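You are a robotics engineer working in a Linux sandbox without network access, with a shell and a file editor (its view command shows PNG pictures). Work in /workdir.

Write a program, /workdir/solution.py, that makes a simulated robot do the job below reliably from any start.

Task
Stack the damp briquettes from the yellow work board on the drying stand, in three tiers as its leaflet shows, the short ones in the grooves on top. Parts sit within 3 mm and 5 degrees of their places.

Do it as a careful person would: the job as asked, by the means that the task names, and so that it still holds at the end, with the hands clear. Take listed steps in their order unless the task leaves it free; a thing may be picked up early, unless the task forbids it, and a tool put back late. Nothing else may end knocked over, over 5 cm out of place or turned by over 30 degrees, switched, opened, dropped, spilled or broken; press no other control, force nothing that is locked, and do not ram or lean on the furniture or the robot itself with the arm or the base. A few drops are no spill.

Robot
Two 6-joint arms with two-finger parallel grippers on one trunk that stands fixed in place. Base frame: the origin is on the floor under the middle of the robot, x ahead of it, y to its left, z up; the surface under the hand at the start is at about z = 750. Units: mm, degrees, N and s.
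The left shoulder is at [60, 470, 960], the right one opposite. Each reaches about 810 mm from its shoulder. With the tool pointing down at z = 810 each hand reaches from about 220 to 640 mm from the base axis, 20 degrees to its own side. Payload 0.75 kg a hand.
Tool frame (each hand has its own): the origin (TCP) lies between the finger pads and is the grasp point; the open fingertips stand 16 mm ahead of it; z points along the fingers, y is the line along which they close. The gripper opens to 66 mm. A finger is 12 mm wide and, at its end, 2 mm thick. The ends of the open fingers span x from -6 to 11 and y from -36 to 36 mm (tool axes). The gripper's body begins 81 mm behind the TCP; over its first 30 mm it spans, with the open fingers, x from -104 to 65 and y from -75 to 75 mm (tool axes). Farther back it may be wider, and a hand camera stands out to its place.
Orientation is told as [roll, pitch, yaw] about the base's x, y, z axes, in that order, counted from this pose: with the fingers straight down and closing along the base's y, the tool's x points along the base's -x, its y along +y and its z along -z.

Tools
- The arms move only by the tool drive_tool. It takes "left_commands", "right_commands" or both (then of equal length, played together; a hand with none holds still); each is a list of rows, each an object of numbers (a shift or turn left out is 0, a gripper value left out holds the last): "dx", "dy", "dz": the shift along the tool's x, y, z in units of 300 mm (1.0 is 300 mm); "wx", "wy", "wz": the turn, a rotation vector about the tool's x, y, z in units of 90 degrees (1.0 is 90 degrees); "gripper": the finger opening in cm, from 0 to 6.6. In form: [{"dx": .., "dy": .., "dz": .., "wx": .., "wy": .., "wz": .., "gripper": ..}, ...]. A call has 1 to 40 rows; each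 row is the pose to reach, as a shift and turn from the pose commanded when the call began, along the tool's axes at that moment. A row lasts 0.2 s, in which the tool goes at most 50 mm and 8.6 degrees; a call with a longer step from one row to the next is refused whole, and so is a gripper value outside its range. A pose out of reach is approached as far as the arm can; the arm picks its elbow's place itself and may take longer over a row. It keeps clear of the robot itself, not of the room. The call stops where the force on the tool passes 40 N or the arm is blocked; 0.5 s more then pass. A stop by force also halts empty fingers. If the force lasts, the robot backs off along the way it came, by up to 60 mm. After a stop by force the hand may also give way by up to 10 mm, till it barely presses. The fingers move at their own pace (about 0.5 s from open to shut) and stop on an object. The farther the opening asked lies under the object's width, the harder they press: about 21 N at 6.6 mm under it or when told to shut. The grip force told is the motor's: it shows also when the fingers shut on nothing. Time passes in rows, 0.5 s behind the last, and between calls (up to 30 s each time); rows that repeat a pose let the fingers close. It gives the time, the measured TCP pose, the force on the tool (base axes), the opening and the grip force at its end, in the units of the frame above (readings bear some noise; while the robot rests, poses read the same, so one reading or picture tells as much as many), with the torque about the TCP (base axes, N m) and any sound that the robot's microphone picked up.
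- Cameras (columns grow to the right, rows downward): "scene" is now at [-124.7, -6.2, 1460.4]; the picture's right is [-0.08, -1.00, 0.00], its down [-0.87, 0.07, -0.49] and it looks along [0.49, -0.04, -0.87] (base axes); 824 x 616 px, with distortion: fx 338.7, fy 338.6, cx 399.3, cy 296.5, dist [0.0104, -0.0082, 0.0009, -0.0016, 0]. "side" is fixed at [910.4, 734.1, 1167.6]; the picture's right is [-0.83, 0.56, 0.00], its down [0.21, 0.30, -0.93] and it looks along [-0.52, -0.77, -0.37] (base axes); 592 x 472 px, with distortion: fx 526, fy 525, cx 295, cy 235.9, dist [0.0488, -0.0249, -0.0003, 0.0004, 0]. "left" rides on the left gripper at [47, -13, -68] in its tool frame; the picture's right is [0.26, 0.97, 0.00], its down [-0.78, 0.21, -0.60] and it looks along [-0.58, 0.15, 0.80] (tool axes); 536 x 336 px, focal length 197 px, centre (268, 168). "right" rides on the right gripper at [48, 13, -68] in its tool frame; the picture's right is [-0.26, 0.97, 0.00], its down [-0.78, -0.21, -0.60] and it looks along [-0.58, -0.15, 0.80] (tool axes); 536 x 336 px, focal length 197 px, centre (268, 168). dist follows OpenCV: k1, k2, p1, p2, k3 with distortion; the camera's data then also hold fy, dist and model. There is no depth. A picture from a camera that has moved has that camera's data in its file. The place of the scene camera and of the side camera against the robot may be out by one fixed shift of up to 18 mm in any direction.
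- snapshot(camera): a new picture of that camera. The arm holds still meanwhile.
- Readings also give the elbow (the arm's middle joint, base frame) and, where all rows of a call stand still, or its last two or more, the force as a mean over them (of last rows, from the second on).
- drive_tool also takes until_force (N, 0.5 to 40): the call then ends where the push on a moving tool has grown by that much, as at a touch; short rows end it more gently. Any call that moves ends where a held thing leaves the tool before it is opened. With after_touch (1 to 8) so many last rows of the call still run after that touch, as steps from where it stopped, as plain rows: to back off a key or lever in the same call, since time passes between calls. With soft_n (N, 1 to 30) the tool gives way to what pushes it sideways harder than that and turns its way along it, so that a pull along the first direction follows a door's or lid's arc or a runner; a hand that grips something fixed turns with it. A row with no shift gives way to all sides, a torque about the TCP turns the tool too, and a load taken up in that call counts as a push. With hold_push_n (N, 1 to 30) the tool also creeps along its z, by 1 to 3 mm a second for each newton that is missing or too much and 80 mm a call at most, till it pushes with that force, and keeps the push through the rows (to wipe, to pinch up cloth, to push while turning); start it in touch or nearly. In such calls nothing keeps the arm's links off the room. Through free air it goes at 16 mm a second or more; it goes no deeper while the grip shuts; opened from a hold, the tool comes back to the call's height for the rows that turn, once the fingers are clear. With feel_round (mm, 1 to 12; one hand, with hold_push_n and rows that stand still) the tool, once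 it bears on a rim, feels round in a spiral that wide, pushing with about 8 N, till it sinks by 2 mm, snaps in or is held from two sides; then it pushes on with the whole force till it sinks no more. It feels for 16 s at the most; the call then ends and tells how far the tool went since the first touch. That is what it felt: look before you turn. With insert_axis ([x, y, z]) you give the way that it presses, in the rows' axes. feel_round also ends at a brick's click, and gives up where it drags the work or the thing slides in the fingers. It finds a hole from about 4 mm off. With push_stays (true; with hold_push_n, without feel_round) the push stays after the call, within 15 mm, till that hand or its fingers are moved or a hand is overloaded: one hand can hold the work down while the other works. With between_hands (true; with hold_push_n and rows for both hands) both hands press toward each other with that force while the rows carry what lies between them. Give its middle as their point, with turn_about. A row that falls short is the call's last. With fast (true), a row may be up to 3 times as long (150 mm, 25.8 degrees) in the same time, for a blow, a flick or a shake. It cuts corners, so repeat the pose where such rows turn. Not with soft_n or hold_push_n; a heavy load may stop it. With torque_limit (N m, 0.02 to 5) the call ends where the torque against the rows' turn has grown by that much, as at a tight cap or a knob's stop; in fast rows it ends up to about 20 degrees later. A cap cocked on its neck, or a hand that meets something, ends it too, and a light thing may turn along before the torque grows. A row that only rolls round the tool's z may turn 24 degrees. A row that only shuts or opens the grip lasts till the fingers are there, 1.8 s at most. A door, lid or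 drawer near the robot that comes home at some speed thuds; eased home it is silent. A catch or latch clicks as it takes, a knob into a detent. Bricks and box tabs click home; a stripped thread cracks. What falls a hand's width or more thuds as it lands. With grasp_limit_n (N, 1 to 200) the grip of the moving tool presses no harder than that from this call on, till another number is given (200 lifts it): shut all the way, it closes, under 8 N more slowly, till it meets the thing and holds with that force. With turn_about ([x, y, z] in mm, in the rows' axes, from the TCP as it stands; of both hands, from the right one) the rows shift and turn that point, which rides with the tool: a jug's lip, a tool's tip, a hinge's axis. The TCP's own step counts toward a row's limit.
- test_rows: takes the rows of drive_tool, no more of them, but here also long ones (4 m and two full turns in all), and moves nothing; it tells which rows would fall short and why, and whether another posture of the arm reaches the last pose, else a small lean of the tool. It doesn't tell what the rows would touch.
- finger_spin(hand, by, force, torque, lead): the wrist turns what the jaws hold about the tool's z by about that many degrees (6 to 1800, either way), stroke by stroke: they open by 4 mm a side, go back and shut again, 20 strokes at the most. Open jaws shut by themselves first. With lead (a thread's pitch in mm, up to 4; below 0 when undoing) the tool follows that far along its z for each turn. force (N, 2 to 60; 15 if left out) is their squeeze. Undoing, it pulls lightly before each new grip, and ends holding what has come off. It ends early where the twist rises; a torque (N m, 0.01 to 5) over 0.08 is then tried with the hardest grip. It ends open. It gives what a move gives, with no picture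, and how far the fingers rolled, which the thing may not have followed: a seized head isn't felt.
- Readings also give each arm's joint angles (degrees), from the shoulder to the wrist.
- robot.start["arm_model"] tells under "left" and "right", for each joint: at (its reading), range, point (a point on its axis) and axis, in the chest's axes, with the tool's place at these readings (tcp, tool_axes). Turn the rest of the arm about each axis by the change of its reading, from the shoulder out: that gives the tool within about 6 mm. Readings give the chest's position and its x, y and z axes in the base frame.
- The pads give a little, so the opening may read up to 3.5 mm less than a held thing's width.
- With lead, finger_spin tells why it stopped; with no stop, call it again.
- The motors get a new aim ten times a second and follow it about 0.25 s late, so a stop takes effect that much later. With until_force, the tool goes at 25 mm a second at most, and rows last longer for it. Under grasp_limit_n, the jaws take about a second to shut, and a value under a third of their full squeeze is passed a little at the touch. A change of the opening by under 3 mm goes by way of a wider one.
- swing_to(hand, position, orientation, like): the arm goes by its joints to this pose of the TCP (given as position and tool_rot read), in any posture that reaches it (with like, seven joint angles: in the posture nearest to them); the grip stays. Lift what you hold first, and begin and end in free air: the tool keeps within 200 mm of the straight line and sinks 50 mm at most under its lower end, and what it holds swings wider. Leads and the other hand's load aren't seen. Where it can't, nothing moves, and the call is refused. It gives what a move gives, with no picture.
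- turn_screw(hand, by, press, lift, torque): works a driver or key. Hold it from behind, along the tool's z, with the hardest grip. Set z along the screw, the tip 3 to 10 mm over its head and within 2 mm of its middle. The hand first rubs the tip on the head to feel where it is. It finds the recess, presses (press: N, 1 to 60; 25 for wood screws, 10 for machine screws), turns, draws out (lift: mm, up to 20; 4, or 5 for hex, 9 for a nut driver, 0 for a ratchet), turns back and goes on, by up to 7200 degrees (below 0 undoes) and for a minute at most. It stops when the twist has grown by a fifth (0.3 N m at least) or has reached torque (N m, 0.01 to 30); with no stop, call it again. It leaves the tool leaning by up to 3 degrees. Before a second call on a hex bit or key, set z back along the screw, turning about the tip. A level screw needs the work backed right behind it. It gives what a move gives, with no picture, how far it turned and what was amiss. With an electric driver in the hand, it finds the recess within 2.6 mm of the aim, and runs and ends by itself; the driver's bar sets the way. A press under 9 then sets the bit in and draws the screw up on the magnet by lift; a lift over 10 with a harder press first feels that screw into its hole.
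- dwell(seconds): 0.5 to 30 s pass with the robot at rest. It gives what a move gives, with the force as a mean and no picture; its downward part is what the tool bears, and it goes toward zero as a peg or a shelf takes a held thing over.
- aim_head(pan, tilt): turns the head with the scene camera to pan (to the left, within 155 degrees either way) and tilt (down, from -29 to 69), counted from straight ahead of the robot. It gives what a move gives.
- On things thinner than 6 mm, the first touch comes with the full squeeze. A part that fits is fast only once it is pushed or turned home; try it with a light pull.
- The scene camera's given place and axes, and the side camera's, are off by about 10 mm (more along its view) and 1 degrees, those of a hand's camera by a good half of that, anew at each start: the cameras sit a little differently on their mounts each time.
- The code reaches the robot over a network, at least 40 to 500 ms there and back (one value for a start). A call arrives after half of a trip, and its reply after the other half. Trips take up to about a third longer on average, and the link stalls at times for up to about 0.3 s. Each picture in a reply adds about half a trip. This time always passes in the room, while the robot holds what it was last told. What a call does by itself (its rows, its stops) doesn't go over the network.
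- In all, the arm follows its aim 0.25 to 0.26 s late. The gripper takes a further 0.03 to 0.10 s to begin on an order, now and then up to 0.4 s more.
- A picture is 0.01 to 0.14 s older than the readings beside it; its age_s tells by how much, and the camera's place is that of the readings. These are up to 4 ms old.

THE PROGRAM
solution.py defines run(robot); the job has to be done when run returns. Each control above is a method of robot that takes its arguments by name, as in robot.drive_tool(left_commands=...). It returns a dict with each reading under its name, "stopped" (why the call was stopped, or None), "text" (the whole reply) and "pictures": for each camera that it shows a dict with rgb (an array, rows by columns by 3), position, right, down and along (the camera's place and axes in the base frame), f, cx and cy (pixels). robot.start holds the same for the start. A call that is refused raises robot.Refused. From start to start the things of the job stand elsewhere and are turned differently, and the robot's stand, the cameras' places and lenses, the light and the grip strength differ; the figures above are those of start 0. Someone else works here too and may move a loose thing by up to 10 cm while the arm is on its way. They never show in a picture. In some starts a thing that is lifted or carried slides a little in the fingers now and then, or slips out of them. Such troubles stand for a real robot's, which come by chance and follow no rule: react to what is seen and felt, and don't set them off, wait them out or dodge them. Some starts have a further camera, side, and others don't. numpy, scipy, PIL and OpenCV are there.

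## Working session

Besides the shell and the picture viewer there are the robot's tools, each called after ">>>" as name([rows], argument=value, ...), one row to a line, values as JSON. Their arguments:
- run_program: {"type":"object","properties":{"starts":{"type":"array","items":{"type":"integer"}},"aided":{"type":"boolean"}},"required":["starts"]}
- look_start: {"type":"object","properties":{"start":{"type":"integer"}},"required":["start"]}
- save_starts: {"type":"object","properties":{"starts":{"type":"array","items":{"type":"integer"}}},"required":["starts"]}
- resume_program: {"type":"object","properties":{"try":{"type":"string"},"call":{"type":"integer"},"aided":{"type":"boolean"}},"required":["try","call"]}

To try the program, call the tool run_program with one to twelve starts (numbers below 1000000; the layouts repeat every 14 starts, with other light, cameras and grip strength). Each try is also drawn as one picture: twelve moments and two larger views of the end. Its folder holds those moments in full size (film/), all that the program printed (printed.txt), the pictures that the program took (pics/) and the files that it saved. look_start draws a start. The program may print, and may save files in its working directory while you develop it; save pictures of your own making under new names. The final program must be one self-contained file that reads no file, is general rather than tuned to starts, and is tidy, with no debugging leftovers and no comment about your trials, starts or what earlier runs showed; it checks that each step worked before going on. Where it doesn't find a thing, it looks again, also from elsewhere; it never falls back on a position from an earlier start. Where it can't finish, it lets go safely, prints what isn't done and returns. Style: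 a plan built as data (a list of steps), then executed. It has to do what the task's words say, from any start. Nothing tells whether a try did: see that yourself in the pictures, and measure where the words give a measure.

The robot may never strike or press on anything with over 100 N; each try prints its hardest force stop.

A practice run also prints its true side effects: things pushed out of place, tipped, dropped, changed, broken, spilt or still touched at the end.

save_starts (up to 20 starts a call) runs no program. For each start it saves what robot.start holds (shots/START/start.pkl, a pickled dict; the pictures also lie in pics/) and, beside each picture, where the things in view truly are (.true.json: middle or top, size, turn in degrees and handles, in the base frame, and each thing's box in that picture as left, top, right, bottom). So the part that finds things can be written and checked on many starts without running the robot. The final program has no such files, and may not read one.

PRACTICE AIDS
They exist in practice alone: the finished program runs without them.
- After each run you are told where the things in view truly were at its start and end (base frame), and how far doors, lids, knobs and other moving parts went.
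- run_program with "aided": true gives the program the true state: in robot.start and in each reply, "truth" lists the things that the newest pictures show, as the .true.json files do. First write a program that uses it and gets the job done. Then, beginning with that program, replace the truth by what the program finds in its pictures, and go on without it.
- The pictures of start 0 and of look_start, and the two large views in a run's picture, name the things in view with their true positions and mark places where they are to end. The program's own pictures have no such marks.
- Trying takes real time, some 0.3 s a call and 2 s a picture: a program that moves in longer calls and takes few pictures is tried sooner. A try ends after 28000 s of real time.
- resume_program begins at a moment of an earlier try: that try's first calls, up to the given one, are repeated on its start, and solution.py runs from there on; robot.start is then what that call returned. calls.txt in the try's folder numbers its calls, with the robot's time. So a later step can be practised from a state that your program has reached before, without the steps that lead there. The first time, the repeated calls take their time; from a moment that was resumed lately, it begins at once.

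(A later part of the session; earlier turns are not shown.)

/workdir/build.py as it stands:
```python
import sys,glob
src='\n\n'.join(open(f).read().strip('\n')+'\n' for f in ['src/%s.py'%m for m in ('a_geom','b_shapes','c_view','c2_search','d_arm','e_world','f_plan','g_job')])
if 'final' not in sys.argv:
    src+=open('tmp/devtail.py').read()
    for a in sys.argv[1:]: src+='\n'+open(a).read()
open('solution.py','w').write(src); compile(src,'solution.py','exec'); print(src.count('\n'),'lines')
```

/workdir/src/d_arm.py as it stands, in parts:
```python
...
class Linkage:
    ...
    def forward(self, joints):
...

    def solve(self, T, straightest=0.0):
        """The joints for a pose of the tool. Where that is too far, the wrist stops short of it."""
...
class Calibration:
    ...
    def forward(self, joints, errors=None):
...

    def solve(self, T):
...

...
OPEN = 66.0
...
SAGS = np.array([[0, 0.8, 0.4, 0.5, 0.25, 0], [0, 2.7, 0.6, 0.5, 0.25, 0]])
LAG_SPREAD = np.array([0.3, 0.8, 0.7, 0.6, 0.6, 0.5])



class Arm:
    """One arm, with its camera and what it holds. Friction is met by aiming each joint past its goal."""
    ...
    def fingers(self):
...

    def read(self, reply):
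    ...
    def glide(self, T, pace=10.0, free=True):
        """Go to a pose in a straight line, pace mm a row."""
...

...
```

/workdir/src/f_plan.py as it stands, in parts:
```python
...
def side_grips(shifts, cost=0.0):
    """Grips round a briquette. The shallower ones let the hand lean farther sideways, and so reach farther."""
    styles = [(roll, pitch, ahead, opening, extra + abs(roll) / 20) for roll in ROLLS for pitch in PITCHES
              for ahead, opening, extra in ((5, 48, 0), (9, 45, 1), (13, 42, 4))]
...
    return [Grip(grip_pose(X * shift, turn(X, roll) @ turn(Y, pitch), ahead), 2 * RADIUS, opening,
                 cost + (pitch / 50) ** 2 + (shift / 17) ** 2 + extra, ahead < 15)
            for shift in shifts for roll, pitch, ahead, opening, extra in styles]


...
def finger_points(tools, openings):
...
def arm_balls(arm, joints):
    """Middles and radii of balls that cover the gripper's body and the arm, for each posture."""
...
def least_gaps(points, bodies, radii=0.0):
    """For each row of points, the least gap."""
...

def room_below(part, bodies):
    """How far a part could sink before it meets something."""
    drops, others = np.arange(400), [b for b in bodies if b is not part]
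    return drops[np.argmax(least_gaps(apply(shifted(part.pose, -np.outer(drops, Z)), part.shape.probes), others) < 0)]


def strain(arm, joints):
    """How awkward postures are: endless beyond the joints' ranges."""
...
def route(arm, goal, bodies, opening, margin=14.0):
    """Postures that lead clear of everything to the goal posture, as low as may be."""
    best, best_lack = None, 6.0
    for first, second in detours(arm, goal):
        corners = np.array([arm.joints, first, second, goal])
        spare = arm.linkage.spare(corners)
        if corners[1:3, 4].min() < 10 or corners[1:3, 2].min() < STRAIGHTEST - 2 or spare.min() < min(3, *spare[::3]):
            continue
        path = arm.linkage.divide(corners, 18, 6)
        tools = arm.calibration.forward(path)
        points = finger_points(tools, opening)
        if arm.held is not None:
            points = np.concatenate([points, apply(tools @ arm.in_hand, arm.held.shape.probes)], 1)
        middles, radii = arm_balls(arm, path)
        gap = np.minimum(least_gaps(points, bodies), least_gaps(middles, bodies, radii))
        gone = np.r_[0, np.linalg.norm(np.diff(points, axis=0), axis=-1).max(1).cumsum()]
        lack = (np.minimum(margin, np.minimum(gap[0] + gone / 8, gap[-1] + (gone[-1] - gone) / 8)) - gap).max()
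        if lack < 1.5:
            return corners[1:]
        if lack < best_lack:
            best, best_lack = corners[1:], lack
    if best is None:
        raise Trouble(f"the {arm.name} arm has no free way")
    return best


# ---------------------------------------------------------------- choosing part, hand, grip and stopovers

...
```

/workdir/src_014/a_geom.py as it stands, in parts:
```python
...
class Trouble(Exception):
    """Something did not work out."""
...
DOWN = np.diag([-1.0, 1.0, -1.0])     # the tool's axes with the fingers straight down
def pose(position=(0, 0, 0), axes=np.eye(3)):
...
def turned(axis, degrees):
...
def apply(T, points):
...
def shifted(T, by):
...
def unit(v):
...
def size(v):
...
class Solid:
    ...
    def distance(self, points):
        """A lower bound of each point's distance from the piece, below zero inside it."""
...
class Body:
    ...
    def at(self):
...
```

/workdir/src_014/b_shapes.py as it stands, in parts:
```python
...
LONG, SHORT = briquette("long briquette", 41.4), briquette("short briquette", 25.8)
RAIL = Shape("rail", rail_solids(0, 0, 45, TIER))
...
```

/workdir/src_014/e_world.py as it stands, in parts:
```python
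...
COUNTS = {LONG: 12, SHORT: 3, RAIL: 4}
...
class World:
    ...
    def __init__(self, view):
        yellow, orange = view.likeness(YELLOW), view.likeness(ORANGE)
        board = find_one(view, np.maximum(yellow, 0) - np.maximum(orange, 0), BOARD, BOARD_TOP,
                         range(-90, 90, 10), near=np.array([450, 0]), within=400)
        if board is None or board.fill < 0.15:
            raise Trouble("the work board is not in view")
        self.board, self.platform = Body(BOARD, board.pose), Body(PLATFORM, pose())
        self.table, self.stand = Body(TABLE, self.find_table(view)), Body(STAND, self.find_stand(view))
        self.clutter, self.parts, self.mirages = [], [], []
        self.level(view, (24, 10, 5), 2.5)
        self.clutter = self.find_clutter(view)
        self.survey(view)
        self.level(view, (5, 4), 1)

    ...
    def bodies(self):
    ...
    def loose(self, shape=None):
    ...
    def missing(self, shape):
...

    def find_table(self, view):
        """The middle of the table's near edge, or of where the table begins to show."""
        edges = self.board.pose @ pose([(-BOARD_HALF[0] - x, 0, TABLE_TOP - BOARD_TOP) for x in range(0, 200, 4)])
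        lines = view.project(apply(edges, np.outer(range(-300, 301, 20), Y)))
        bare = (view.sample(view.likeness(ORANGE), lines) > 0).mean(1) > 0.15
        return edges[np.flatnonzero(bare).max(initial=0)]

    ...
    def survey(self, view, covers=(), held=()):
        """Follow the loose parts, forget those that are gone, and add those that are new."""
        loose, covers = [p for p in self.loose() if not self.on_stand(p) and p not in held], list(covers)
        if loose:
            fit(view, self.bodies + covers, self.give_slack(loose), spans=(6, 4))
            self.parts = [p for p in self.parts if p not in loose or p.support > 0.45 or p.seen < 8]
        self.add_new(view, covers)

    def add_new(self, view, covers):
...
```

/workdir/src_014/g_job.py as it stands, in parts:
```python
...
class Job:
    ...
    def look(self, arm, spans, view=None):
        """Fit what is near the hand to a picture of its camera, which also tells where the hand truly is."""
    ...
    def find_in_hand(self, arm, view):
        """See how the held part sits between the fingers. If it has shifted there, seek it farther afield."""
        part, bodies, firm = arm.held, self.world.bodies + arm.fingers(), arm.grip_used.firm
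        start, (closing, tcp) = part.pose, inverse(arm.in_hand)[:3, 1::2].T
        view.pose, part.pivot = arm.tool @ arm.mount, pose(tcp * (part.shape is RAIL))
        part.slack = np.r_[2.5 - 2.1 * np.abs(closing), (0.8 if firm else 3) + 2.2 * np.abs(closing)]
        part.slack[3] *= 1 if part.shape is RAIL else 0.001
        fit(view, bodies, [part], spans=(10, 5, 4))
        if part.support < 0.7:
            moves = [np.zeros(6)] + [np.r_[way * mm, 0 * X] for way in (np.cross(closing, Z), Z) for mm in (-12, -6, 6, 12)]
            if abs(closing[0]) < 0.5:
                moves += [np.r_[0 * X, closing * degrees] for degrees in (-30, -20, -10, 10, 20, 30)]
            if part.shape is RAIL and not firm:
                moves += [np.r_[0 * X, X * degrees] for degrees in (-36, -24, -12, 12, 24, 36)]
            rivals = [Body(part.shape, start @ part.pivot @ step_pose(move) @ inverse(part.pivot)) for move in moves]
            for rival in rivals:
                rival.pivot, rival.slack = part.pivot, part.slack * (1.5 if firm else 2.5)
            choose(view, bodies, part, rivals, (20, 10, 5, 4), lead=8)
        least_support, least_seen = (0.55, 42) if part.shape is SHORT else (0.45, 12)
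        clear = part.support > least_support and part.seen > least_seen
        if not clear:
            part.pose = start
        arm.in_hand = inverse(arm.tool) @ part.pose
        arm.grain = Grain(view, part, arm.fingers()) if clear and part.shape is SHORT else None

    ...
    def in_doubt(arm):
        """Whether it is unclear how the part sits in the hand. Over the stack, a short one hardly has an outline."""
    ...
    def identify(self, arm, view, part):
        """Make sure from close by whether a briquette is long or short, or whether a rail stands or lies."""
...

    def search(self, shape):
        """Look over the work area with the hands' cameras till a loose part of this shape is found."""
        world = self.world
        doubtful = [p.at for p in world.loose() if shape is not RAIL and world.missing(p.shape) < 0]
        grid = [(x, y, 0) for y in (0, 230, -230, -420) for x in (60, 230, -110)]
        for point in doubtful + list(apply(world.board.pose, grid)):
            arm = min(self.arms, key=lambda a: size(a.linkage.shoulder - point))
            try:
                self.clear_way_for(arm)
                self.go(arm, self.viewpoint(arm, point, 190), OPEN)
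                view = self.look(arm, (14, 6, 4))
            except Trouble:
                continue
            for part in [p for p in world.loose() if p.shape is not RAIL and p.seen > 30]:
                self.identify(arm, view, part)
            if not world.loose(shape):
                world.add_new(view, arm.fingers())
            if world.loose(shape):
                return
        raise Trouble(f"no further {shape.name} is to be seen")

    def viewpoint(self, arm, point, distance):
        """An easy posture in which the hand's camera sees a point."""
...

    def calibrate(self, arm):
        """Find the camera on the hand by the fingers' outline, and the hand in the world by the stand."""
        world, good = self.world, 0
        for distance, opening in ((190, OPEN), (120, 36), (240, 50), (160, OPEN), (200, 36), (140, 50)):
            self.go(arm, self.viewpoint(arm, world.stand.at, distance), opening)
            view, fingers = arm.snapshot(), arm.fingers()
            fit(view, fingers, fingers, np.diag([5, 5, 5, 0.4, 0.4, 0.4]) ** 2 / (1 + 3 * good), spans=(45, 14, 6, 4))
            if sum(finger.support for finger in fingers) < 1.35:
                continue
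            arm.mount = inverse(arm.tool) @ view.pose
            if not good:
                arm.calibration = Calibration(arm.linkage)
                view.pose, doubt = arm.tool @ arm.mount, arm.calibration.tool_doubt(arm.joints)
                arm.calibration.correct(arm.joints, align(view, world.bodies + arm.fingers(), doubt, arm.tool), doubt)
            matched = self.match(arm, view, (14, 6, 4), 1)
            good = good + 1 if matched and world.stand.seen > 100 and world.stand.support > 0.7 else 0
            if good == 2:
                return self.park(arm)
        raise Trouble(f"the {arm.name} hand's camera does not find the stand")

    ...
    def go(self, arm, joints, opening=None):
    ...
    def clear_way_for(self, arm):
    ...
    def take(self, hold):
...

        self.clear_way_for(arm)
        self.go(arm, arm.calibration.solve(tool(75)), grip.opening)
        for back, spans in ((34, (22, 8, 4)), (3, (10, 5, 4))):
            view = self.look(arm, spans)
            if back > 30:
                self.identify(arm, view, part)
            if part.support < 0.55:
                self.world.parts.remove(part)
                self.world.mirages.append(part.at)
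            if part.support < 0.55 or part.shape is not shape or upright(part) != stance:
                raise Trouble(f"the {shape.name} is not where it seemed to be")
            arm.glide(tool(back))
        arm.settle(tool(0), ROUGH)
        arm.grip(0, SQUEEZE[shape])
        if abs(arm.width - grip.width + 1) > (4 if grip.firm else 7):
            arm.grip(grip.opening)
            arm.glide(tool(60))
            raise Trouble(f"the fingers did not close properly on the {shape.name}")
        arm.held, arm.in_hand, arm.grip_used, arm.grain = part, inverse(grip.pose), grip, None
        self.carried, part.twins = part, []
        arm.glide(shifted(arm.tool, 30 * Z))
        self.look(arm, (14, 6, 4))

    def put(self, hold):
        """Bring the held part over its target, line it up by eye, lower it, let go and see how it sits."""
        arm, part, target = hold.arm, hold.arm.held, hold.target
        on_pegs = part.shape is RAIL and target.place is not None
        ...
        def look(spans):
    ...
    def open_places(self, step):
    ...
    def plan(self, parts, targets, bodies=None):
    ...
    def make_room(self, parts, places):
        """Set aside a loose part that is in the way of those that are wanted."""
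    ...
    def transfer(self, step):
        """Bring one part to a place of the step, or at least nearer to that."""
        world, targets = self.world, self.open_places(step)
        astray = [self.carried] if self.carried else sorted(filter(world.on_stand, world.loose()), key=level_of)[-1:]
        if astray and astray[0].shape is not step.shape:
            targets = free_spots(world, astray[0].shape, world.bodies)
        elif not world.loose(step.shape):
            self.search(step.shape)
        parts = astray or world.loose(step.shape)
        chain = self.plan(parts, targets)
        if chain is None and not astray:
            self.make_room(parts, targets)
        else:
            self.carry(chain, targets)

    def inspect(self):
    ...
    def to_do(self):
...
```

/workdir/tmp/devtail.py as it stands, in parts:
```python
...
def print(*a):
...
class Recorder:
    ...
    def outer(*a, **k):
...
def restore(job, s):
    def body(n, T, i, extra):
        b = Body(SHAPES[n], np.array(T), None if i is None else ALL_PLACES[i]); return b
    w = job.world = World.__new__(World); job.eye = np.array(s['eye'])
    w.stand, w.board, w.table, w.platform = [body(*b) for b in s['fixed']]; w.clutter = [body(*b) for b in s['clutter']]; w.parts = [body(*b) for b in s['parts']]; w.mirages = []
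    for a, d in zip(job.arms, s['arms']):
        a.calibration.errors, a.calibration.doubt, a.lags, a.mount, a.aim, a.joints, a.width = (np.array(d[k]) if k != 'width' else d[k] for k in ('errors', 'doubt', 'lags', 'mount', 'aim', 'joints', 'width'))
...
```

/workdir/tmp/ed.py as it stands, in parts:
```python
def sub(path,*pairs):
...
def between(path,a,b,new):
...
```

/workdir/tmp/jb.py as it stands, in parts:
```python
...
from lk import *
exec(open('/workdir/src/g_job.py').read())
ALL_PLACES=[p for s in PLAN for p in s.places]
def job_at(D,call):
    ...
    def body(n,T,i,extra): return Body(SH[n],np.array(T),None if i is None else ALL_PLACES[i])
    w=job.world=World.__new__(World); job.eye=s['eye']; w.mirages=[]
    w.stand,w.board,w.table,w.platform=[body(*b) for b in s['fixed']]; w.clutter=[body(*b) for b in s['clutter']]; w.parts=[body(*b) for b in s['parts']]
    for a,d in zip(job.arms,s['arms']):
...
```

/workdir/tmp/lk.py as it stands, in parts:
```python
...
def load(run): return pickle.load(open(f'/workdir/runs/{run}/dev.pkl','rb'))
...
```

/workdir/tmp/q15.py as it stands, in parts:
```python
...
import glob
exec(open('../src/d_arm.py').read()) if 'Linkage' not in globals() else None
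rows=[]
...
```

```bash
cd /workdir/tmp && export OMP_NUM_THREADS=1 && python3 - <<'E'
exec(open('ed.py').read())
sub('src/f_plan.py','''    styles += [(roll, pitch, ahead, 41, ahead - 2) for roll in (-10, 10) for pitch in range(-24, 25, 6) for ahead in (15, 17)]
''','''    styles += [(side * roll, pitch, ahead, 41, extra) for side in (-1, 1) for pitch in range(-24, 25, 6)
               for roll, ahead, extra in ((10, 15, 12), (10, 17, 15), (6.5, 17.5, 16))]
''')
E
python3 p10.py 014_start46; python3 - <<'E'
import sys; sys.argv=['x']
from jb import *
for run in ('014_start46','014_start54','014_start42','014_start43','014_start45','014_start47'):
    D=load(run); job=job_at(D,None)
    for a in job.arms: print(run,a.name,a.linkage.high.round(1),a.calibration.errors[:12].round(1),a.calibration.errors[12:18].round(1))
print(a.linkage.hand,a.linkage.upper,a.linkage.fore)
E
```

```text
014_start46 part-board [ 229.3 -244.8    8.2] -59.119719293559164
-12 162 21 (np.float64(17.9), [24.0, 76.0, 39.0, -2.0, 16.0, 84.0], [-13.0, 3.0, 15.0])
-8 123 29 (np.float64(18.2), [24.0, 78.0, 36.0, -2.0, 17.0, 84.0], [-13.0, 3.0, 15.0])
-4 80 28 (np.float64(17.7), [25.0, 80.0, 30.0, 11.0, 24.0, -109.0], [34.0, -3.0, 13.0])
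0 45 20 (np.float64(20.1), [24.0, 80.0, 31.0, -2.0, 20.0, 83.0], [-13.0, 3.0, 15.0])
4 12 3 (np.float64(22.1), [26.0, 80.0, 31.0, -6.0, 21.0, 88.0], [-28.0, 3.0, 17.0])
8 2 2 (np.float64(26.3), [26.0, 80.0, 33.0, -6.0, 15.0, 88.0], [-28.0, 2.0, 18.0])
014_start46 left [175.   81.2 166.8 175.  126.  175. ] [ 0.3  0.  -0.1 -0.5  2.2 -3.3  0.   0.1 -0.1  0.1  0.1  0. ] [11.9 -4.8  0.5  0.  -0.1  0.3]
014_start46 right [175.   81.2 166.8 175.  126.  175. ] [-0.2  0.  -0.1  2.  -1.5  2.5  0.  -0.  -0.3 -0.1  0.   0. ] [ 3.  -9.5 -0.7 -0.2  0.2 -0.1]
014_start54 left [175.   81.2 166.8 175.  126.  175. ] [ 0.5 -0.3 -0.2 -4.4 -2.5 -0.6  0.  -0.   0.1  0.1 -0.1  0. ] [12.2  7.1  0.7 -0.3  0.2  0.3]
014_start54 right [175.   81.2 166.8 175.  126.  175. ] [-0.4  0.1 -0.2  0.4 -1.8  2.7  0.   0.1 -0.  -0.  -0.1  0. ] [ 7.9 -2.2  0.5 -0.1 -0.2 -0.5]
014_start42 left [175.   81.2 166.8 175.  126.  175. ] [-0.3 -0.1  0.1  0.8  0.1 -0.6  0.  -0.  -0.1 -0.1  0.1  0. ] [-7.1  4.3 -0.4  0.1 -0.  -0.5]
014_start42 right [175.   81.2 166.8 175.  126.  175. ] [-0.3  0.3 -0.1  2.4  0.  -2.9  0.   0.1 -0.3  0.1 -0.1  0. ] [-6.1 -1.3  1.8 -0.1 -0.2 -1. ]
014_start43 left [175.   81.2 166.8 175.  125.9 175. ] [-0.5 -0.2 -0.1 -0.9 -0.9  1.1  0.   0.  -0.1  0.1  0.1  0. ] [-22.   -2.2  -0.3  -0.    0.1  -0.2]
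014_start43 right [175.   81.2 166.8 175.  126.  175. ] [ 0.1  0.3 -0.1 -1.2 -0.1  0.3  0.   0.1 -0.2  0.   0.   0. ] [-26.9  -6.1   0.7  -0.1  -0.3  -0.7]
014_start45 left [175.   81.2 166.8 175.  125.9 175. ] [ 0.  -0.4  0.2 -2.3  1.  -4.5  0.  -0.  -0.1 -0.1  0.   0. ] [-11.4  12.2  -0.6  -0.1   0.2   0.1]
014_start45 right [175.   81.2 166.8 175.  126.  175. ] [ 0.1  0.1  0.3 -0.3  1.9 -3.1  0.  -0.1 -0.2 -0.  -0.1  0. ] [-13.7   6.2   2.1  -0.2  -0.1  -0.5]
014_start47 left [175.   81.2 166.8 175.  126.  175. ] [-0.2 -0.1  0.3  0.5  1.5 -3.2  0.   0.   0.  -0.   0.2  0. ] [  8.5 -11.2  -0.2   0.2  -0.2  -0.5]
014_start47 right [175.   81.2 166.8 175.  126.  175. ] [-0.4 -0.1  0.1  0.9 -0.6  2.1  0.  -0.1 -0.2 -0.1  0.2  0. ] [ -2.8 -12.2   0.4   0.    0.2  -0.6]
199.7228830191033 305.8928923032269 299.9517032318823
```

```bash
cd /workdir && grep -nE "TAKE|PUT|PLACED|SURVEY|PRINT|STOP|grain" runs/014_start49/log.txt | tail -32 | cut -c1-190
```

```text
511:405 659 TAKE right long  646 -185 768 hd 6  z 0.63 0.06 -0.78 grip -0.8 0.0 6.2 q 32 66 55 -37 29 51
522:415 683 PUT right long  469 56 777 hd 89  z 0.01 0.71 -0.70 grip -0.7 0.1 5.0 q 45 73 42 49 44 -79
534:424 696 PLACED  lags -0.08 0.26 0.64 0.07 -0.53 -0.60 0.11 2.16 1.17 0.17 0.17 -0.60
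538:427 706 SURVEY [2, 3, 0] cpu 100
539:427 706 TAKE left long  470 58 778 hd 89  z -0.00 -0.00 -1.00 grip 3.8 0.0 5.0 q -46 66 44 -0 69 43
550:437 722 PUT left long  336 125 917 hd -0 place z 0.01 -0.00 -1.00 grip 4.4 -0.1 4.8 q -52 28 84 0 67 -55
563:447 736 PLACED LO 0.1 0.2 0.2 1.2d lags -0.09 0.09 0.41 0.01 -0.17 -0.02 0.19 1.74 0.79 0.23 -0.10 0.08
567:450 743 SURVEY [1, 3, 0] cpu 104
568:450 743 TAKE right long  649 -81 768 hd -81  z 0.44 0.33 -0.84 grip -14.7 0.0 13.5 q 33 77 28 3 44 -74
579:460 766 PUT right long  469 -25 777 hd 90  z 0.00 0.25 -0.97 grip -14.9 -0.1 14.7 q 45 66 43 11 64 -53
592:470 781 PLACED  lags -0.17 0.32 -0.11 -0.16 -0.15 -0.21 0.20 2.50 0.63 0.04 0.22 0.09
596:473 789 SURVEY [1, 3, 0] cpu 117
597:473 789 TAKE left long  470 -28 776 hd 89  z -0.00 -0.25 -0.97 grip 6.0 0.0 7.7 q -48 72 32 -10 64 -137
610:485 809 PUT left long  336 71 916 hd -0 place z -0.25 0.00 -0.97 grip 4.0 -0.2 9.6 q -51 42 62 -11 85 -52
623:496 824 PLACED LO -0.6 -0.7 -1.2 0.8d lags -0.07 0.46 0.56 0.09 -0.17 0.01 0.07 1.96 0.62 0.26 -0.07 0.30
627:499 831 SURVEY [0, 3, 0] cpu 122
628:499 831 TAKE right short 425 -207 777 hd -1  z 0.00 0.00 -1.00 grip 0.0 3.8 6.0 q 38 47 83 -0 53 -54
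639:509 846 PUT right short 336 98 940 hd -0 place z 0.00 0.50 -0.87 grip -0.2 3.4 6.0 q 61 53 42 16 61 143
655:522 865 PLACED SH -0.7 0.5 -0.5 0.3d lags -0.23 0.53 0.09 -0.15 -0.15 -0.12 0.13 2.27 0.92 0.04 0.16 0.18
659:525 874 SURVEY [0, 2, 0] cpu 127
660:525 874 TAKE right short 301 -340 768 hd -25  z 0.00 -0.00 -1.00 grip 0.0 3.8 6.0 q 31 26 125 0 31 -37
671:534 887 PUT right short 336 44 940 hd -0 place z 0.00 0.50 -0.87 grip -0.1 3.6 5.7 q 58 42 62 19 54 137
684:545 903 PLACED SH -0.8 -0.6 0.6 0.7d lags -0.17 0.62 0.39 -0.20 -0.56 -0.34 0.24 1.85 0.82 0.18 0.15 -0.08
687:548 911 SURVEY [0, 1, 0] cpu 130
688:548 911 TAKE right short 538 -137 777 hd 74  z 0.30 -0.08 -0.95 grip 0.0 5.0 5.1 q 41 64 50 -18 59 62
701:560 932 PUT right short 467 -25 777 hd -0  z -0.00 0.31 -0.95 grip 0.0 -1.3 12.1 q 44 66 45 15 60 -55
713:569 946 PLACED  lags -0.10 0.67 0.24 -0.20 -0.31 0.01 0.20 2.26 0.40 -0.15 0.47 0.11
716:572 954 SURVEY [0, 0, 0] cpu 137
732:589 989 TAKE left short 467 -44 776 hd -1  z -0.01 -0.50 -0.87 grip 0.0 3.8 6.0 q -46 68 45 -28 47 58
744:601 1011 PUT left short 337 152 940 hd -0 place z -0.00 0.00 -1.00 grip 0.0 2.9 5.4 q -50 23 87 -0 70 37
756:610 1023 PLACED SH -1.2 -1.0 -0.0 0.3d lags -0.13 0.30 0.06 -0.01 -0.16 0.14 0.11 1.98 0.62 0.12 0.28 0.36
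758:611 1029 PRINT All briquettes are stacked.
```

```bash
cd /workdir && sed -n 688,735p runs/014_start49/log.txt | cut -c1-200
```

```text
548 911 TAKE right short 538 -137 777 hd 74  z 0.30 -0.08 -0.95 grip 0.0 5.0 5.1 q 41 64 50 -18 59 62
550 921     drive r 28 miss -2.6 4.4 -3.3 -0.2 0.0 0.3 dq 83.67 68.11 -40.97 -17.80 -32.78 102.52 err 0.56 0.51 -0.29 -0.19 -0.00 0.30 F 1 2 3
551 921   fit#349 step -0.1 -0.0 0.2 -0.0 0.0 0.0 | bo100/77 sh98/61 0.0s
552 923     drive r 5 miss -1.5 0.4 -1.2 0.2 0.1 0.1 dq -1.29 4.36 -1.17 -0.43 -3.16 1.05 err 0.07 -0.18 0.58 0.13 -0.48 0.04 F -5 -5 2
553 923   fit#354 step -0.1 -0.0 0.2 -0.0 0.0 0.0 | bo100/58 sh78/72 0.0s
554 925     drive r 5 miss -0.2 -1.2 -1.3 -0.1 -0.1 -0.2 dq -0.91 3.92 -1.89 -0.43 -2.12 -0.41 err -0.02 -0.02 0.33 -0.24 -0.21 0.41 F -6 -6 2
555 926     drive r 1 miss -0.9 -0.7 -1.8 -0.2 0.2 -0.2 dq -0.03 0.18 0.00 0.00 -0.50 -0.08 err 0.03 0.15 0.03 -0.07 0.16 0.22 F -3 -2 2
556 927     drive r 1 miss 1.9 1.4 1.5 0.0 -0.2 0.2 dq 0.00 -0.10 -0.09 -0.06 -0.16 -0.10 err 0.01 0.24 -0.76 -0.03 0.30 -0.31 F -6 -5 0
557 928     drive r 1 miss -0.8 -0.2 -1.9 -0.0 0.3 -0.3 dq 0.00 0.05 0.11 0.16 0.41 0.00 err -0.02 0.24 -0.14 0.23 0.19 0.11 F -1 -2 2
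558 930    grip (0, 16) 54.2 15.9
559 932     drive r 5 miss -3.6 -2.8 -15.5 -0.9 1.3 0.2 dq -0.00 -2.81 -0.61 0.61 3.27 -1.20 err -0.05 1.42 0.17 0.23 -0.12 -0.30 F 1 1 -5
560 932   fit#355 step -0.1 -0.1 -0.1 0.0 0.0 -0.0 | bo79/24 0.0s
560 932    inhand 57/47 at 237.8 205.5 27.0 | -3.8 -0.0 11.6 axis -0.006 -1.000 -0.006 up 0.21 0.00 -0.98 w 54.2
560 932 PUT right short 467 -25 777 hd -0  z -0.00 0.31 -0.95 grip 0.0 -1.3 12.1 q 44 66 45 15 60 -55
561 938     drive r 19 miss 1.0 -1.4 1.6 -0.0 -0.3 -0.3 dq 2.54 0.20 -4.54 32.32 -0.01 -116.26 err -0.08 -0.40 0.46 -0.27 -0.31 0.27 F 2 2 1
562 938   fit#366 step -0.6 -0.0 -0.0 -0.1 -0.0 0.1 | st96/79 bo100/37 RA100/11 RA78/12 0.4s
562 938    inhand 57/47 at 123.6 133.1 50.6 | -3.8 -0.0 11.6 axis -0.006 -1.000 -0.006 up 0.21 0.00 -0.98 w 54.2
563 940     drive r 4 miss -1.8 -2.3 -3.4 -0.7 0.7 -0.0 dq 0.06 2.43 0.43 0.68 -2.53 -1.23 err -0.04 0.33 -0.10 -0.15 0.72 0.23 F -5 -6 1
564 941     drive r 1 miss 2.0 1.2 0.9 0.3 -0.2 0.0 dq 0.07 0.13 -0.08 0.03 -0.82 -0.08 err -0.08 0.19 -0.49 0.12 -0.08 -0.15 F -7 -8 1
565 942     drive r 1 miss 0.6 -0.6 0.4 -0.2 -0.3 0.2 dq 0.04 0.03 0.10 -0.03 0.41 0.00 err 0.01 -0.11 0.12 -0.32 -0.11 -0.09 F -2 -1 0
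566 942   fit#367 step 0.1 0.0 -0.2 -0.0 0.0 -0.0 | st91/61 bo100/23 RA100/11 0.2s
566 942    inhand 57/47 at 123.4 132.7 21.2 | -3.8 -0.0 11.6 axis -0.006 -1.000 -0.006 up 0.21 0.00 -0.98 w 54.2
567 944    grip (62.2,) 62.4 0.2
568 946     drive r 6 miss 0.2 1.2 2.1 0.2 -0.2 0.2 dq -0.92 -5.30 2.71 -0.21 2.73 -0.18 err 0.06 -0.12 -0.14 0.05 0.01 -0.13 F 8 8 -2
569 946   fit#368 step -0.1 0.1 0.0 0.0 -0.0 -0.0 | st97/104 bo100/43 RA94/17 RA90/24 sh11/70 0.5s
569 946 PLACED  lags -0.10 0.67 0.24 -0.20 -0.31 0.01 0.20 2.26 0.40 -0.15 0.47 0.11
571 954     drive r 30 miss -3.0 2.7 5.3 -0.8 -1.3 0.1 dq -83.19 -72.25 46.54 -14.62 34.58 15.70 err -0.18 -1.58 0.25 0.23 -0.18 -0.24 F 3 -2 3
571 954 SCENE
572 954 SURVEY [0, 0, 0] cpu 137
574 961     drive l 23 miss -1.8 0.7 -7.0 1.0 0.8 -0.1 dq -78.36 47.21 -30.55 0.33 -26.46 -51.08 err -0.16 0.76 -0.01 0.23 0.48 -0.14 F -5 5 -1
575 961   fit#371 step 0.3 -0.2 -0.1 0.0 0.1 0.0 | st100/16 bo100/99 0.1s
576 964     drive l 8 miss -0.2 1.8 0.5 0.2 0.3 0.1 dq 9.62 9.15 -10.81 -0.15 -14.61 9.50 err 0.13 -0.07 -0.06 -0.00 0.45 -0.01 F -7 4 -1
577 964   fit#373 step 0.0 0.0 0.0 -0.0 0.0 0.0 | bo100/69 0.0s
578 968     drive l 12 miss 3.8 1.0 2.7 -0.8 -0.5 0.4 dq -24.38 -18.85 23.82 -0.32 19.71 5.88 err 0.49 -0.48 0.19 -0.02 -0.60 0.15 F 0 0 3
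579 968   fit#378 step 0.3 0.6 0.1 0.0 0.0 -0.1 | st100/40 bo100/94 RA100/26 RA89/7 RA79/16 LO76/57 LO20/23 SH33/19 SH67/31 LO95/38 0.7s
580 972     drive l 11 miss -0.5 -1.0 1.4 -0.1 0.1 -0.3 dq 38.02 0.00 0.50 -0.06 0.39 8.48 err -0.10 -0.07 -0.16 -0.12 0.27 0.20 F 1 -1 2
581 972   fit#383 step -0.0 0.0 0.0 -0.0 0.0 -0.0 | st100/31 bo100/55 0.0s
582 974     drive l 8 miss 0.6 -3.4 -5.2 -0.1 0.3 -0.1 dq 5.18 13.08 -17.85 -0.02 -10.22 4.94 err -0.27 0.69 -0.19 -0.18 -0.24 -0.14 F -8 2 -0
583 974   fit#388 step -0.0 0.0 -0.0 -0.0 -0.0 -0.0 | bo100/66 0.0s
584 978     drive l 12 miss -0.5 -0.0 3.9 -0.3 -0.4 -0.3 dq -15.60 -41.90 53.53 0.36 3.07 -15.81 err -0.04 -0.73 -0.08 -0.02 0.29 0.26 F 4 -2 -1
585 978   fit#394 step -0.2 -0.2 0.2 -0.0 0.0 -0.1 | st99/130 bo100/114 LO100/11 0.3s
586 983     drive l 13 miss 0.7 -1.6 -2.7 -0.2 0.1 0.1 dq 65.36 -8.11 -17.55 0.18 27.46 37.79 err -0.31 0.03 0.49 -0.10 -0.32 -0.41 F 1 1 -2
588 989     drive r 24 miss -0.3 2.8 -1.7 0.2 -0.1 0.2 dq 79.78 50.89 -29.90 -0.66 -27.28 46.89 err 0.24 0.24 -0.04 0.07 -0.42 0.05 F 2 1 3
589 989   fit#400 step 0.3 0.1 -0.1 -0.0 0.0 -0.1 | st97/39 bo100/75 lo67/64 0.1s
589 989 TAKE left short 467 -44 776 hd -1  z -0.01 -0.50 -0.87 grip 0.0 3.8 6.0 q -46 68 45 -28 47 58
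591 996     drive r 24 miss -1.0 1.8 2.7 0.1 -0.2 0.1 dq -79.84 -49.56 29.69 0.37 27.88 -46.71 err 0.01 -0.34 -0.25 0.21 0.51 -0.06 F 4 -2 3
593 1003     drive l 27 miss -5.2 -0.4 -2.0 0.3 0.0 -0.6 dq -79.65 65.26 -40.79 -28.49 -43.65 23.36 err -0.41 -0.27 0.81 0.08 -0.19 0.31 F -5 6 2
594 1003   fit#405 step 0.0 0.3 0.0 -0.0 0.1 0.0 | st98/48 bo100/67 RA100/22 LO100/8 sh100/66 0.2s
```

```bash
cd /workdir/tmp && export OMP_NUM_THREADS=1 && python3 mk.py 2 1.4 014_start49:r355 014_start49:365 014_start49:r366 014_start49:366 && grep -h -A8 "grip (0, 16) 5" ../runs/014_start*/log.txt | grep -E "inhand" | cut -c1-130 | awk '{print $4,$10,$11,$12}' | paste - - | head -70
```

```text
89/54 4.6 -0.1 7.1	62/19 4.6 -0.1 7.1
84/55 3.8 -0.1 4.7	84/55 3.8 -0.1 4.7
83/54 3.7 -0.1 5.2	83/54 3.7 -0.1 5.2
89/57 3.1 0.0 5.4	89/57 3.1 0.0 5.4
87/54 4.7 -0.1 6.6	87/54 4.7 -0.1 6.6
89/56 3.3 -0.1 5.6	89/56 3.3 -0.1 5.6
65/55 4.8 -0.1 5.8	65/55 4.8 -0.1 5.8
89/55 3.3 -0.1 4.5	89/55 3.3 -0.1 4.5
80/55 4.5 0.2 4.6	80/55 4.5 0.2 4.6
75/55 4.1 -0.2 6.4	75/55 4.1 -0.2 6.4
79/56 5.0 -0.1 6.6	79/56 5.0 -0.1 6.6
82/55 3.9 -0.2 6.3	82/55 3.9 -0.2 6.3
89/56 4.0 -0.0 6.8	89/56 4.0 -0.0 6.8
87/55 2.6 -0.1 6.2	87/55 2.6 -0.1 6.2
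84/51 3.5 -0.1 6.5	84/51 3.5 -0.1 6.5
89/55 5.0 -0.0 5.8	89/55 5.0 -0.0 5.8
77/53 2.4 -0.2 8.3	77/53 2.4 -0.2 8.3
81/53 3.4 -0.2 6.0	81/53 3.4 -0.2 6.0
89/53 3.6 -0.1 5.7	89/53 3.6 -0.1 5.7
57/47 -3.8 -0.0 11.6	57/47 -3.8 -0.0 11.6
87/54 2.9 0.0 5.4	87/54 2.9 0.0 5.4
96/53 3.0 -0.0 5.7	96/53 3.0 -0.0 5.7
86/56 4.1 -0.0 4.7	86/56 4.1 -0.0 4.7
96/55 4.3 -0.1 6.9	96/55 4.3 -0.1 6.9
75/52 2.5 -0.3 5.1	75/52 2.5 -0.3 5.1
93/54 4.5 -0.2 5.3	93/54 4.5 -0.2 5.3
96/56 4.1 -0.1 5.8	96/56 4.1 -0.1 5.8
93/55 3.6 -0.1 5.1	93/55 3.6 -0.1 5.1
89/54 4.9 -0.1 7.1	89/54 4.9 -0.1 7.1
79/52 1.3 -0.1 4.8	79/52 1.3 -0.1 4.8
92/53 3.4 0.1 3.7	92/53 3.4 0.1 3.7
65/43 3.9 -0.1 6.8	65/43 3.9 -0.1 6.8
92/53 5.1 -0.1 5.2	92/53 5.1 -0.1 5.2
93/54 3.2 -0.1 5.5	93/54 3.2 -0.1 5.5
75/51 2.7 -0.1 4.8	75/51 2.7 -0.1 4.8
86/56 2.8 -0.2 5.3	86/56 2.8 -0.2 5.3
92/51 3.4 0.0 4.9	92/51 3.4 0.0 4.9
82/56 3.8 -0.2 6.4	82/56 3.8 -0.2 6.4
```

View /workdir/tmp/m1.png

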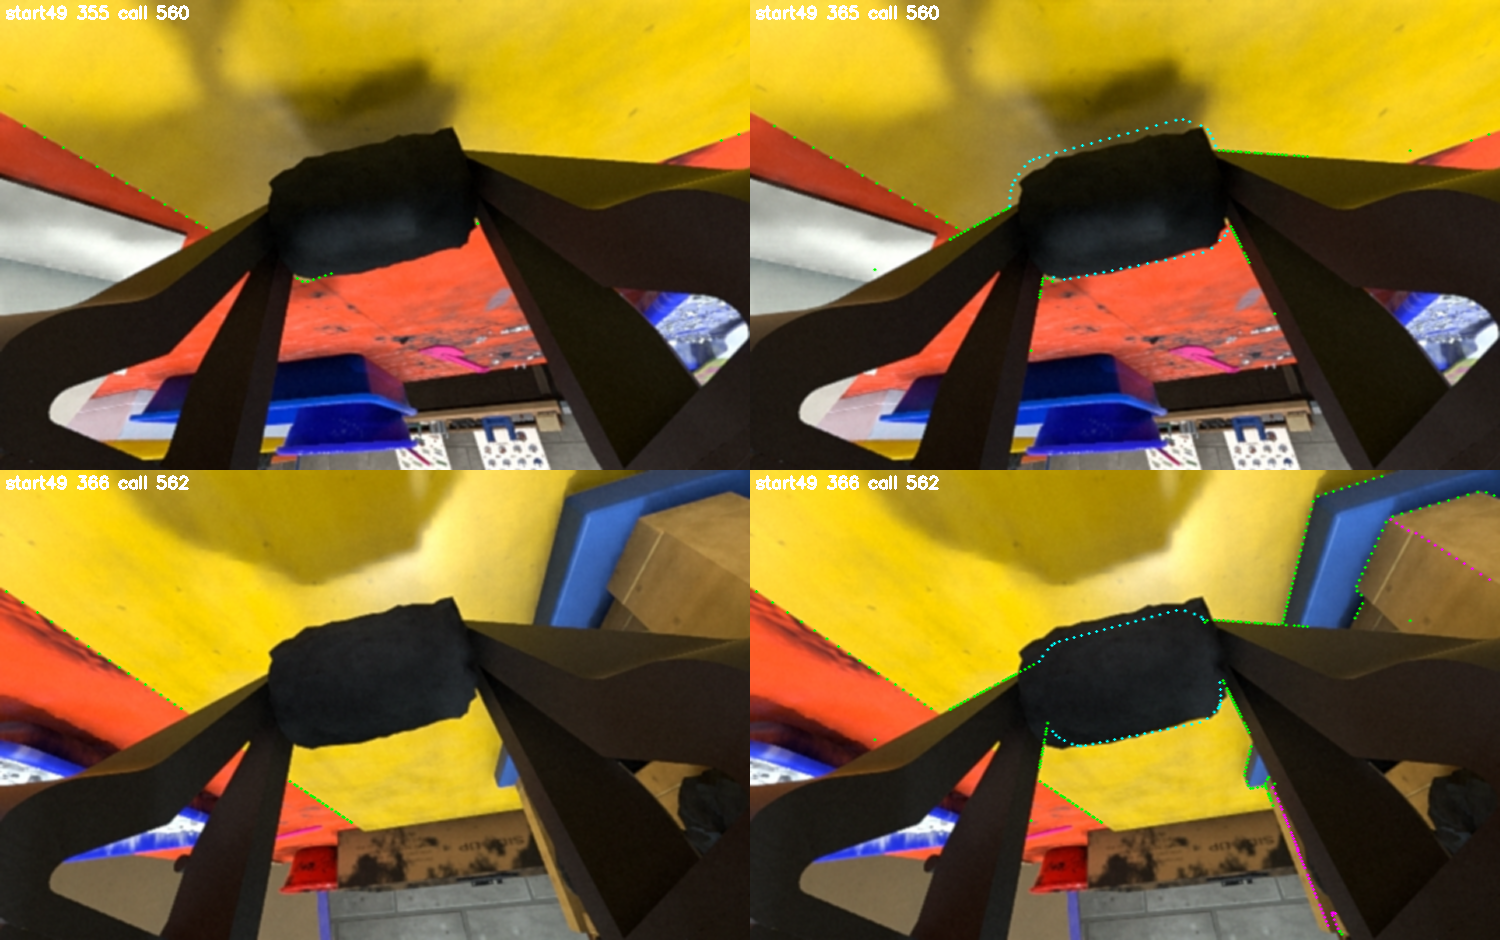

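```bash
cd /workdir/tmp && export OMP_NUM_THREADS=1 && python3 - <<'E'
exec(open('ed.py').read())
sub('src/f_plan.py','''def room_below(part, bodies):''','''def hand_points(arm, joints, opening):
    """Points on the fingers and on what they hold, for each posture."""
    tools = arm.calibration.forward(joints)
    held = [] if arm.held is None else [apply(tools @ arm.in_hand, arm.held.shape.probes)]
    return np.concatenate([finger_points(tools, opening)] + held, 1)


def clearance(arm, joints, opening, bodies):
    """For each posture, how far the arm and what it holds are from these bodies."""
    middles, radii = arm_balls(arm, joints)
    return np.minimum(least_gaps(hand_points(arm, joints, opening), bodies), least_gaps(middles, bodies, radii))


def room_below(part, bodies):''',
'''        tools = arm.calibration.forward(path)
        points = finger_points(tools, opening)
        if arm.held is not None:
            points = np.concatenate([points, apply(tools @ arm.in_hand, arm.held.shape.probes)], 1)
        middles, radii = arm_balls(arm, path)
        gap = np.minimum(least_gaps(points, bodies), least_gaps(middles, bodies, radii))
        gone = np.r_[0, np.linalg.norm(np.diff(points, axis=0), axis=-1).max(1).cumsum()]
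''','''        gap, moves = clearance(arm, path, opening, bodies), np.diff(hand_points(arm, path, opening), axis=0)
        gone = np.r_[0, np.linalg.norm(moves, axis=-1).max(1).cumsum()]
''',
'''# ---------------------------------------------------------------- choosing part''','''def viewpoint(arm, point, distance, bodies):
    """An easy posture, well clear of everything, in which the hand's camera sees a point from about that distance."""
    aside = unit(np.cross(Z, arm.linkage.shoulder - point))
    leans, yaws, extras = np.mgrid[0:50:5, -90:91:30, 0:161:40].reshape(3, -1)
    tools = pose(point) @ turned(aside, leans) @ turned(Z, yaws) @ pose(np.outer(distance + extras, Z), DOWN)
    joints = arm.calibration.solve(tools)
    cost = strain(arm, joints) + (leans / 25) ** 2 + extras / 15
    cost[clearance(arm, joints, OPEN, bodies) < 24] = np.inf
    if not np.isfinite(cost.min()):
        raise Trouble(f"the {arm.name} hand's camera cannot be brought there")
    return joints[cost.argmin()]


# ---------------------------------------------------------------- choosing part''')
between('src/g_job.py','    def search(self, shape):','    def calibrate','''    def peek(self, point):
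        """Look at a point from close by, with the camera of the nearer hand."""
        arm = min(self.arms, key=lambda a: size(a.linkage.shoulder - point))
        self.clear_way_for(arm)
        self.go(arm, viewpoint(arm, point, 160, self.world.bodies), OPEN)
        return arm, self.look(arm, (14, 6, 4))

    def search(self, shape):
        """Look over the work area with the hands' cameras till a loose part of this shape is found."""
        world = self.world
        doubtful = [p.at for p in world.loose() if shape is not RAIL and world.missing(p.shape) < 0]
        grid = [(x, y, 30) for y in (0, 230, -230, -420) for x in (60, 230, -110)]
        for point in world.last_seen[shape][-1:] + doubtful + list(apply(world.board.pose, grid)):
            try:
                arm, view = self.peek(point)
            except Trouble:
                continue
            for part in [p for p in world.loose() if p.shape is not RAIL and p.seen > 30]:
                self.identify(arm, view, part)
            if not world.loose(shape):
                world.add_new(view, arm.fingers())
            if world.loose(shape):
                return
        raise Trouble(f"no further {shape.name} is to be seen")

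''')
sub('src/g_job.py','self.go(arm, self.viewpoint(arm, world.stand.at, distance), opening)','self.go(arm, viewpoint(arm, world.stand.at, distance, world.bodies), opening)',
'''        least_support, least_seen = (0.55, 42) if part.shape is SHORT else (0.45, 12)
        clear = part.support > least_support and part.seen > least_seen
''','''        if part.shape is SHORT:
            clear = part.support > (0.55 if size(part.at - start[:3, 3]) < 3 else 0.72) and part.seen > 42
        else:
            clear = part.support > 0.45 and part.seen > 12
''',
'''                self.world.parts.remove(part)
                self.world.mirages.append(part.at)
''','''                self.world.forget(part)
                self.world.mirages.append(part.at)
''',
'''                world.parts.remove(part)
''','''                world.forget(part)
''',
'''        arm.glide(shifted(arm.tool, 30 * Z))
        self.look(arm, (14, 6, 4))
''','''        arm.glide(shifted(arm.tool, 30 * Z))
        self.look(arm, (14, 6, 4))
        if self.in_doubt(arm):
            self.go(arm, arm.calibration.solve(shifted(arm.tool, 50 * Z)))
            self.look(arm, (14, 6, 4))
''',
'''        chain = self.plan(parts, targets)
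        if chain is None and not astray:
''','''        chain = self.plan(parts, targets)
        if chain is None and not astray:
            self.peek(parts[0].at)
            chain = self.plan(parts, targets)
        if chain is None and not astray:
''')
sub('src/e_world.py','''        self.clutter, self.parts, self.mirages = [], [], []
''','''        self.clutter, self.parts = [], []
        self.last_seen = {shape: [] for shape in COUNTS}     # where parts were before they went missing
        self.mirages = []                                    # where a closer look showed nothing
''','''    def find_table(self''','''    def forget(self, part):
        self.parts.remove(part)
        self.last_seen[part.shape].append(part.at)

    def find_table(self''',
'''            self.parts = [p for p in self.parts if p not in loose or p.support > 0.45 or p.seen < 8]
''','''        for part in loose:
            if part.support < 0.45 and part.seen > 8:
                self.forget(part)
''')
sub('tmp/jb.py','w.mirages=[]','w.mirages=[]; w.last_seen={s:[] for s in COUNTS}')
sub('tmp/devtail.py','w.mirages = []','w.mirages = []; w.last_seen = {s: [] for s in COUNTS}')
sub('src/d_arm.py','''0.6, 0.6, 0.5])



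class Arm''','''0.6, 0.6, 0.5])


class Arm''')
E
cat > p11.py <<'E'
from jb import *
D=load('014_start46'); job=job_at(D,None); w=job.world; step=job.to_do()[0]
def carry(chain,targets):
    print('carry',[(h.arm.name,h.target.shape.name,h.target.at.round()) for h in chain]); chain[0].target.pose=chain[-1].target.pose
job.carry=carry
for k in range(3):
    t=time.time(); ch=job.plan(w.loose(LONG),job.open_places(step)); print(time.time()-t)
    if ch: carry(ch,None); break
    job.make_room(w.loose(LONG),job.open_places(step))
for pt in [w.stand.at,np.array([751,-186,767.])]+list(apply(w.board.pose,[(x, y, 30) for y in (0, 230, -230, -420) for x in (60, 230, -110)])):
    a=min(job.arms,key=lambda a:size(a.linkage.shoulder-pt))
    try:
        q=viewpoint(a,pt,160,w.bodies); T=a.calibration.forward(q); print(pt.round(),a.name,q.round(),T[:3,3].round(),size(T[:3,3]-pt))
    except Trouble as e: print(pt.round(),e)
E
python3 p11.py; grep -lE "fingers are empty|leaves|left the" ../runs/*/log.txt
```

```text
2.4528069496154785
carry [('right', 'short briquette', array([ 624., -248.,  777.])), ('right', 'short briquette', array([ 484., -148.,  776.]))]
5.911683797836304
carry [('right', 'long briquette', array([ 751., -186.,  767.])), ('right', 'long briquette', array([ 372., -149.,  777.])), ('left', 'long briquette', array([ 372., -149.,  777.])), ('left', 'long briquette', array([555., 178., 776.])), ('left', 'long briquette', array([555., 178., 776.])), ('left', 'long briquette', array([424., 136., 917.]))]
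[425.  55. 759.] left [-50.  33.  62.   1.  73.  14.] [397.  86. 995.] 239.99999962406753
[ 751. -186.  767.] right [23. 43. 48. -2. 61. 81.] [ 622. -239. 1009.] 280.0000000053146
[579.  57. 789.] left [-39.  49.  48.   1.  61.  -5.] [536.  91. 939.] 159.99999972586718
[749.  59. 789.] left [-31.  60.  40.   1.  38.   2.] [661. 111. 912.] 159.99999986642138
[409.  55. 789.] left [-51.  32.  65.   1.  71.  13.] [387.  81. 986.] 199.99999962683722
[577. 287. 789.] left [-20.  43.  54.   1.  75.  14.] [564. 291. 948.] 159.99999968279792
[747. 289. 789.] left [-15.  48.  55.   1.  45. -11.] [669. 309. 928.] 159.99999975853132
[407. 285. 789.] left [-29.  19.  91.   1.  68.   5.] [407. 285. 949.] 159.99999965988025
[ 582. -173.  789.] right [31. 44. 55. -2. 68. -2.] [ 546. -194.  944.] 160.0000007673811
[ 752. -171.  789.] right [25. 42. 56. -2. 49. 82.] [ 625. -226.  986.] 240.00000049988984
[ 412. -175.  789.] right [41. 34. 69. -2. 79.  8.] [ 412. -175.  949.] 160.00000179456288
[ 584. -363.  789.] right [13. 25. 86. -2. 50. 10.] [ 530. -374.  939.] 160.00000356470616
[ 754. -361.  789.] right [10. 20. 87. -3. 34.  8.] [ 576. -389. 1003.] 280.00000180051336
[ 414. -365.  789.] right [ 18.  17.  94.  -2.  71. -15.] [ 414. -365.  949.] 160.00000408632644
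../runs/011_start35/log.txt
../runs/011_start38/log.txt
```

```bash
cd /workdir/tmp && export OMP_NUM_THREADS=1 && (timeout 560 python3 p1.py 0 2 4 6 8 10 12 > p1a.txt 2>&1 &  timeout 560 python3 p1.py 1 3 5 7 9 11 13 > p1b.txt 2>&1; wait); cat p1a.txt p1b.txt | sed -E 's/\[[^]]*\] [^]]*\]/S/g' | cut -c1-220
```

```text
0: l l l l | l l | l l r r | l S | r r S r | r r S | 13s max 3.7
2: l r l l | l l | l r l l | l l | r r r S | r r S | 8s max 3.0
4: l l r l | l l | l l r l | S S | r r r S | r r S | 17s max 6.5
6: l r l l | l l | l r l r | l S | r l r r | r r r | 7s max 3.3
8: l r l l | l l | r l l r | l S | l r r S | r r r | 10s max 3.8
10: l l l l | l l | r r l l | l l | r r S r | r r none | 11s max 4.0
12: l l l r | l l | l l r l | l S | r r r S | r r r | 12s max 5.9
1: l l l l | l l | l l r l | l l | r r r S | r S S | 23s max 7.2
3: l l l l | l l | l l l r | l l | r l S S | r S S | 16s max 4.4
5: l r l l | l l | l l r l | l l | r r r S | r r none | 7s max 3.5
7: l l l l | l l | l r r r | l l | r l r S | r r S | 14s max 6.9
9: r l r l | l l | l r l r | l l | l l r r | r r r | 5s max 2.4
11: l l l l | l l | l l l r | l l | r l S BLOCKED S | l S S | 15s max 4.6
13: l r l l | l l | l r l l | l S | r r r S | r r r | 10s max 5.4
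```

```bash
cd /workdir && grep -hE "fingers are empty|leaves|left the" runs/*/log.txt | cut -c1-250; python3 build.py && rm -rf src_015 && cp -r src src_015
```

```text
421 804 PRINT second pair of rails: the left arm was stopped: its fingers are empty
445 727 STOP stopped (left hand): the held thing left the tool; the commanded pose is now the measured one ['417 398 848', '9 -2 -2', '235 -616 1105', '1 -0 -0']
1876 lines
```

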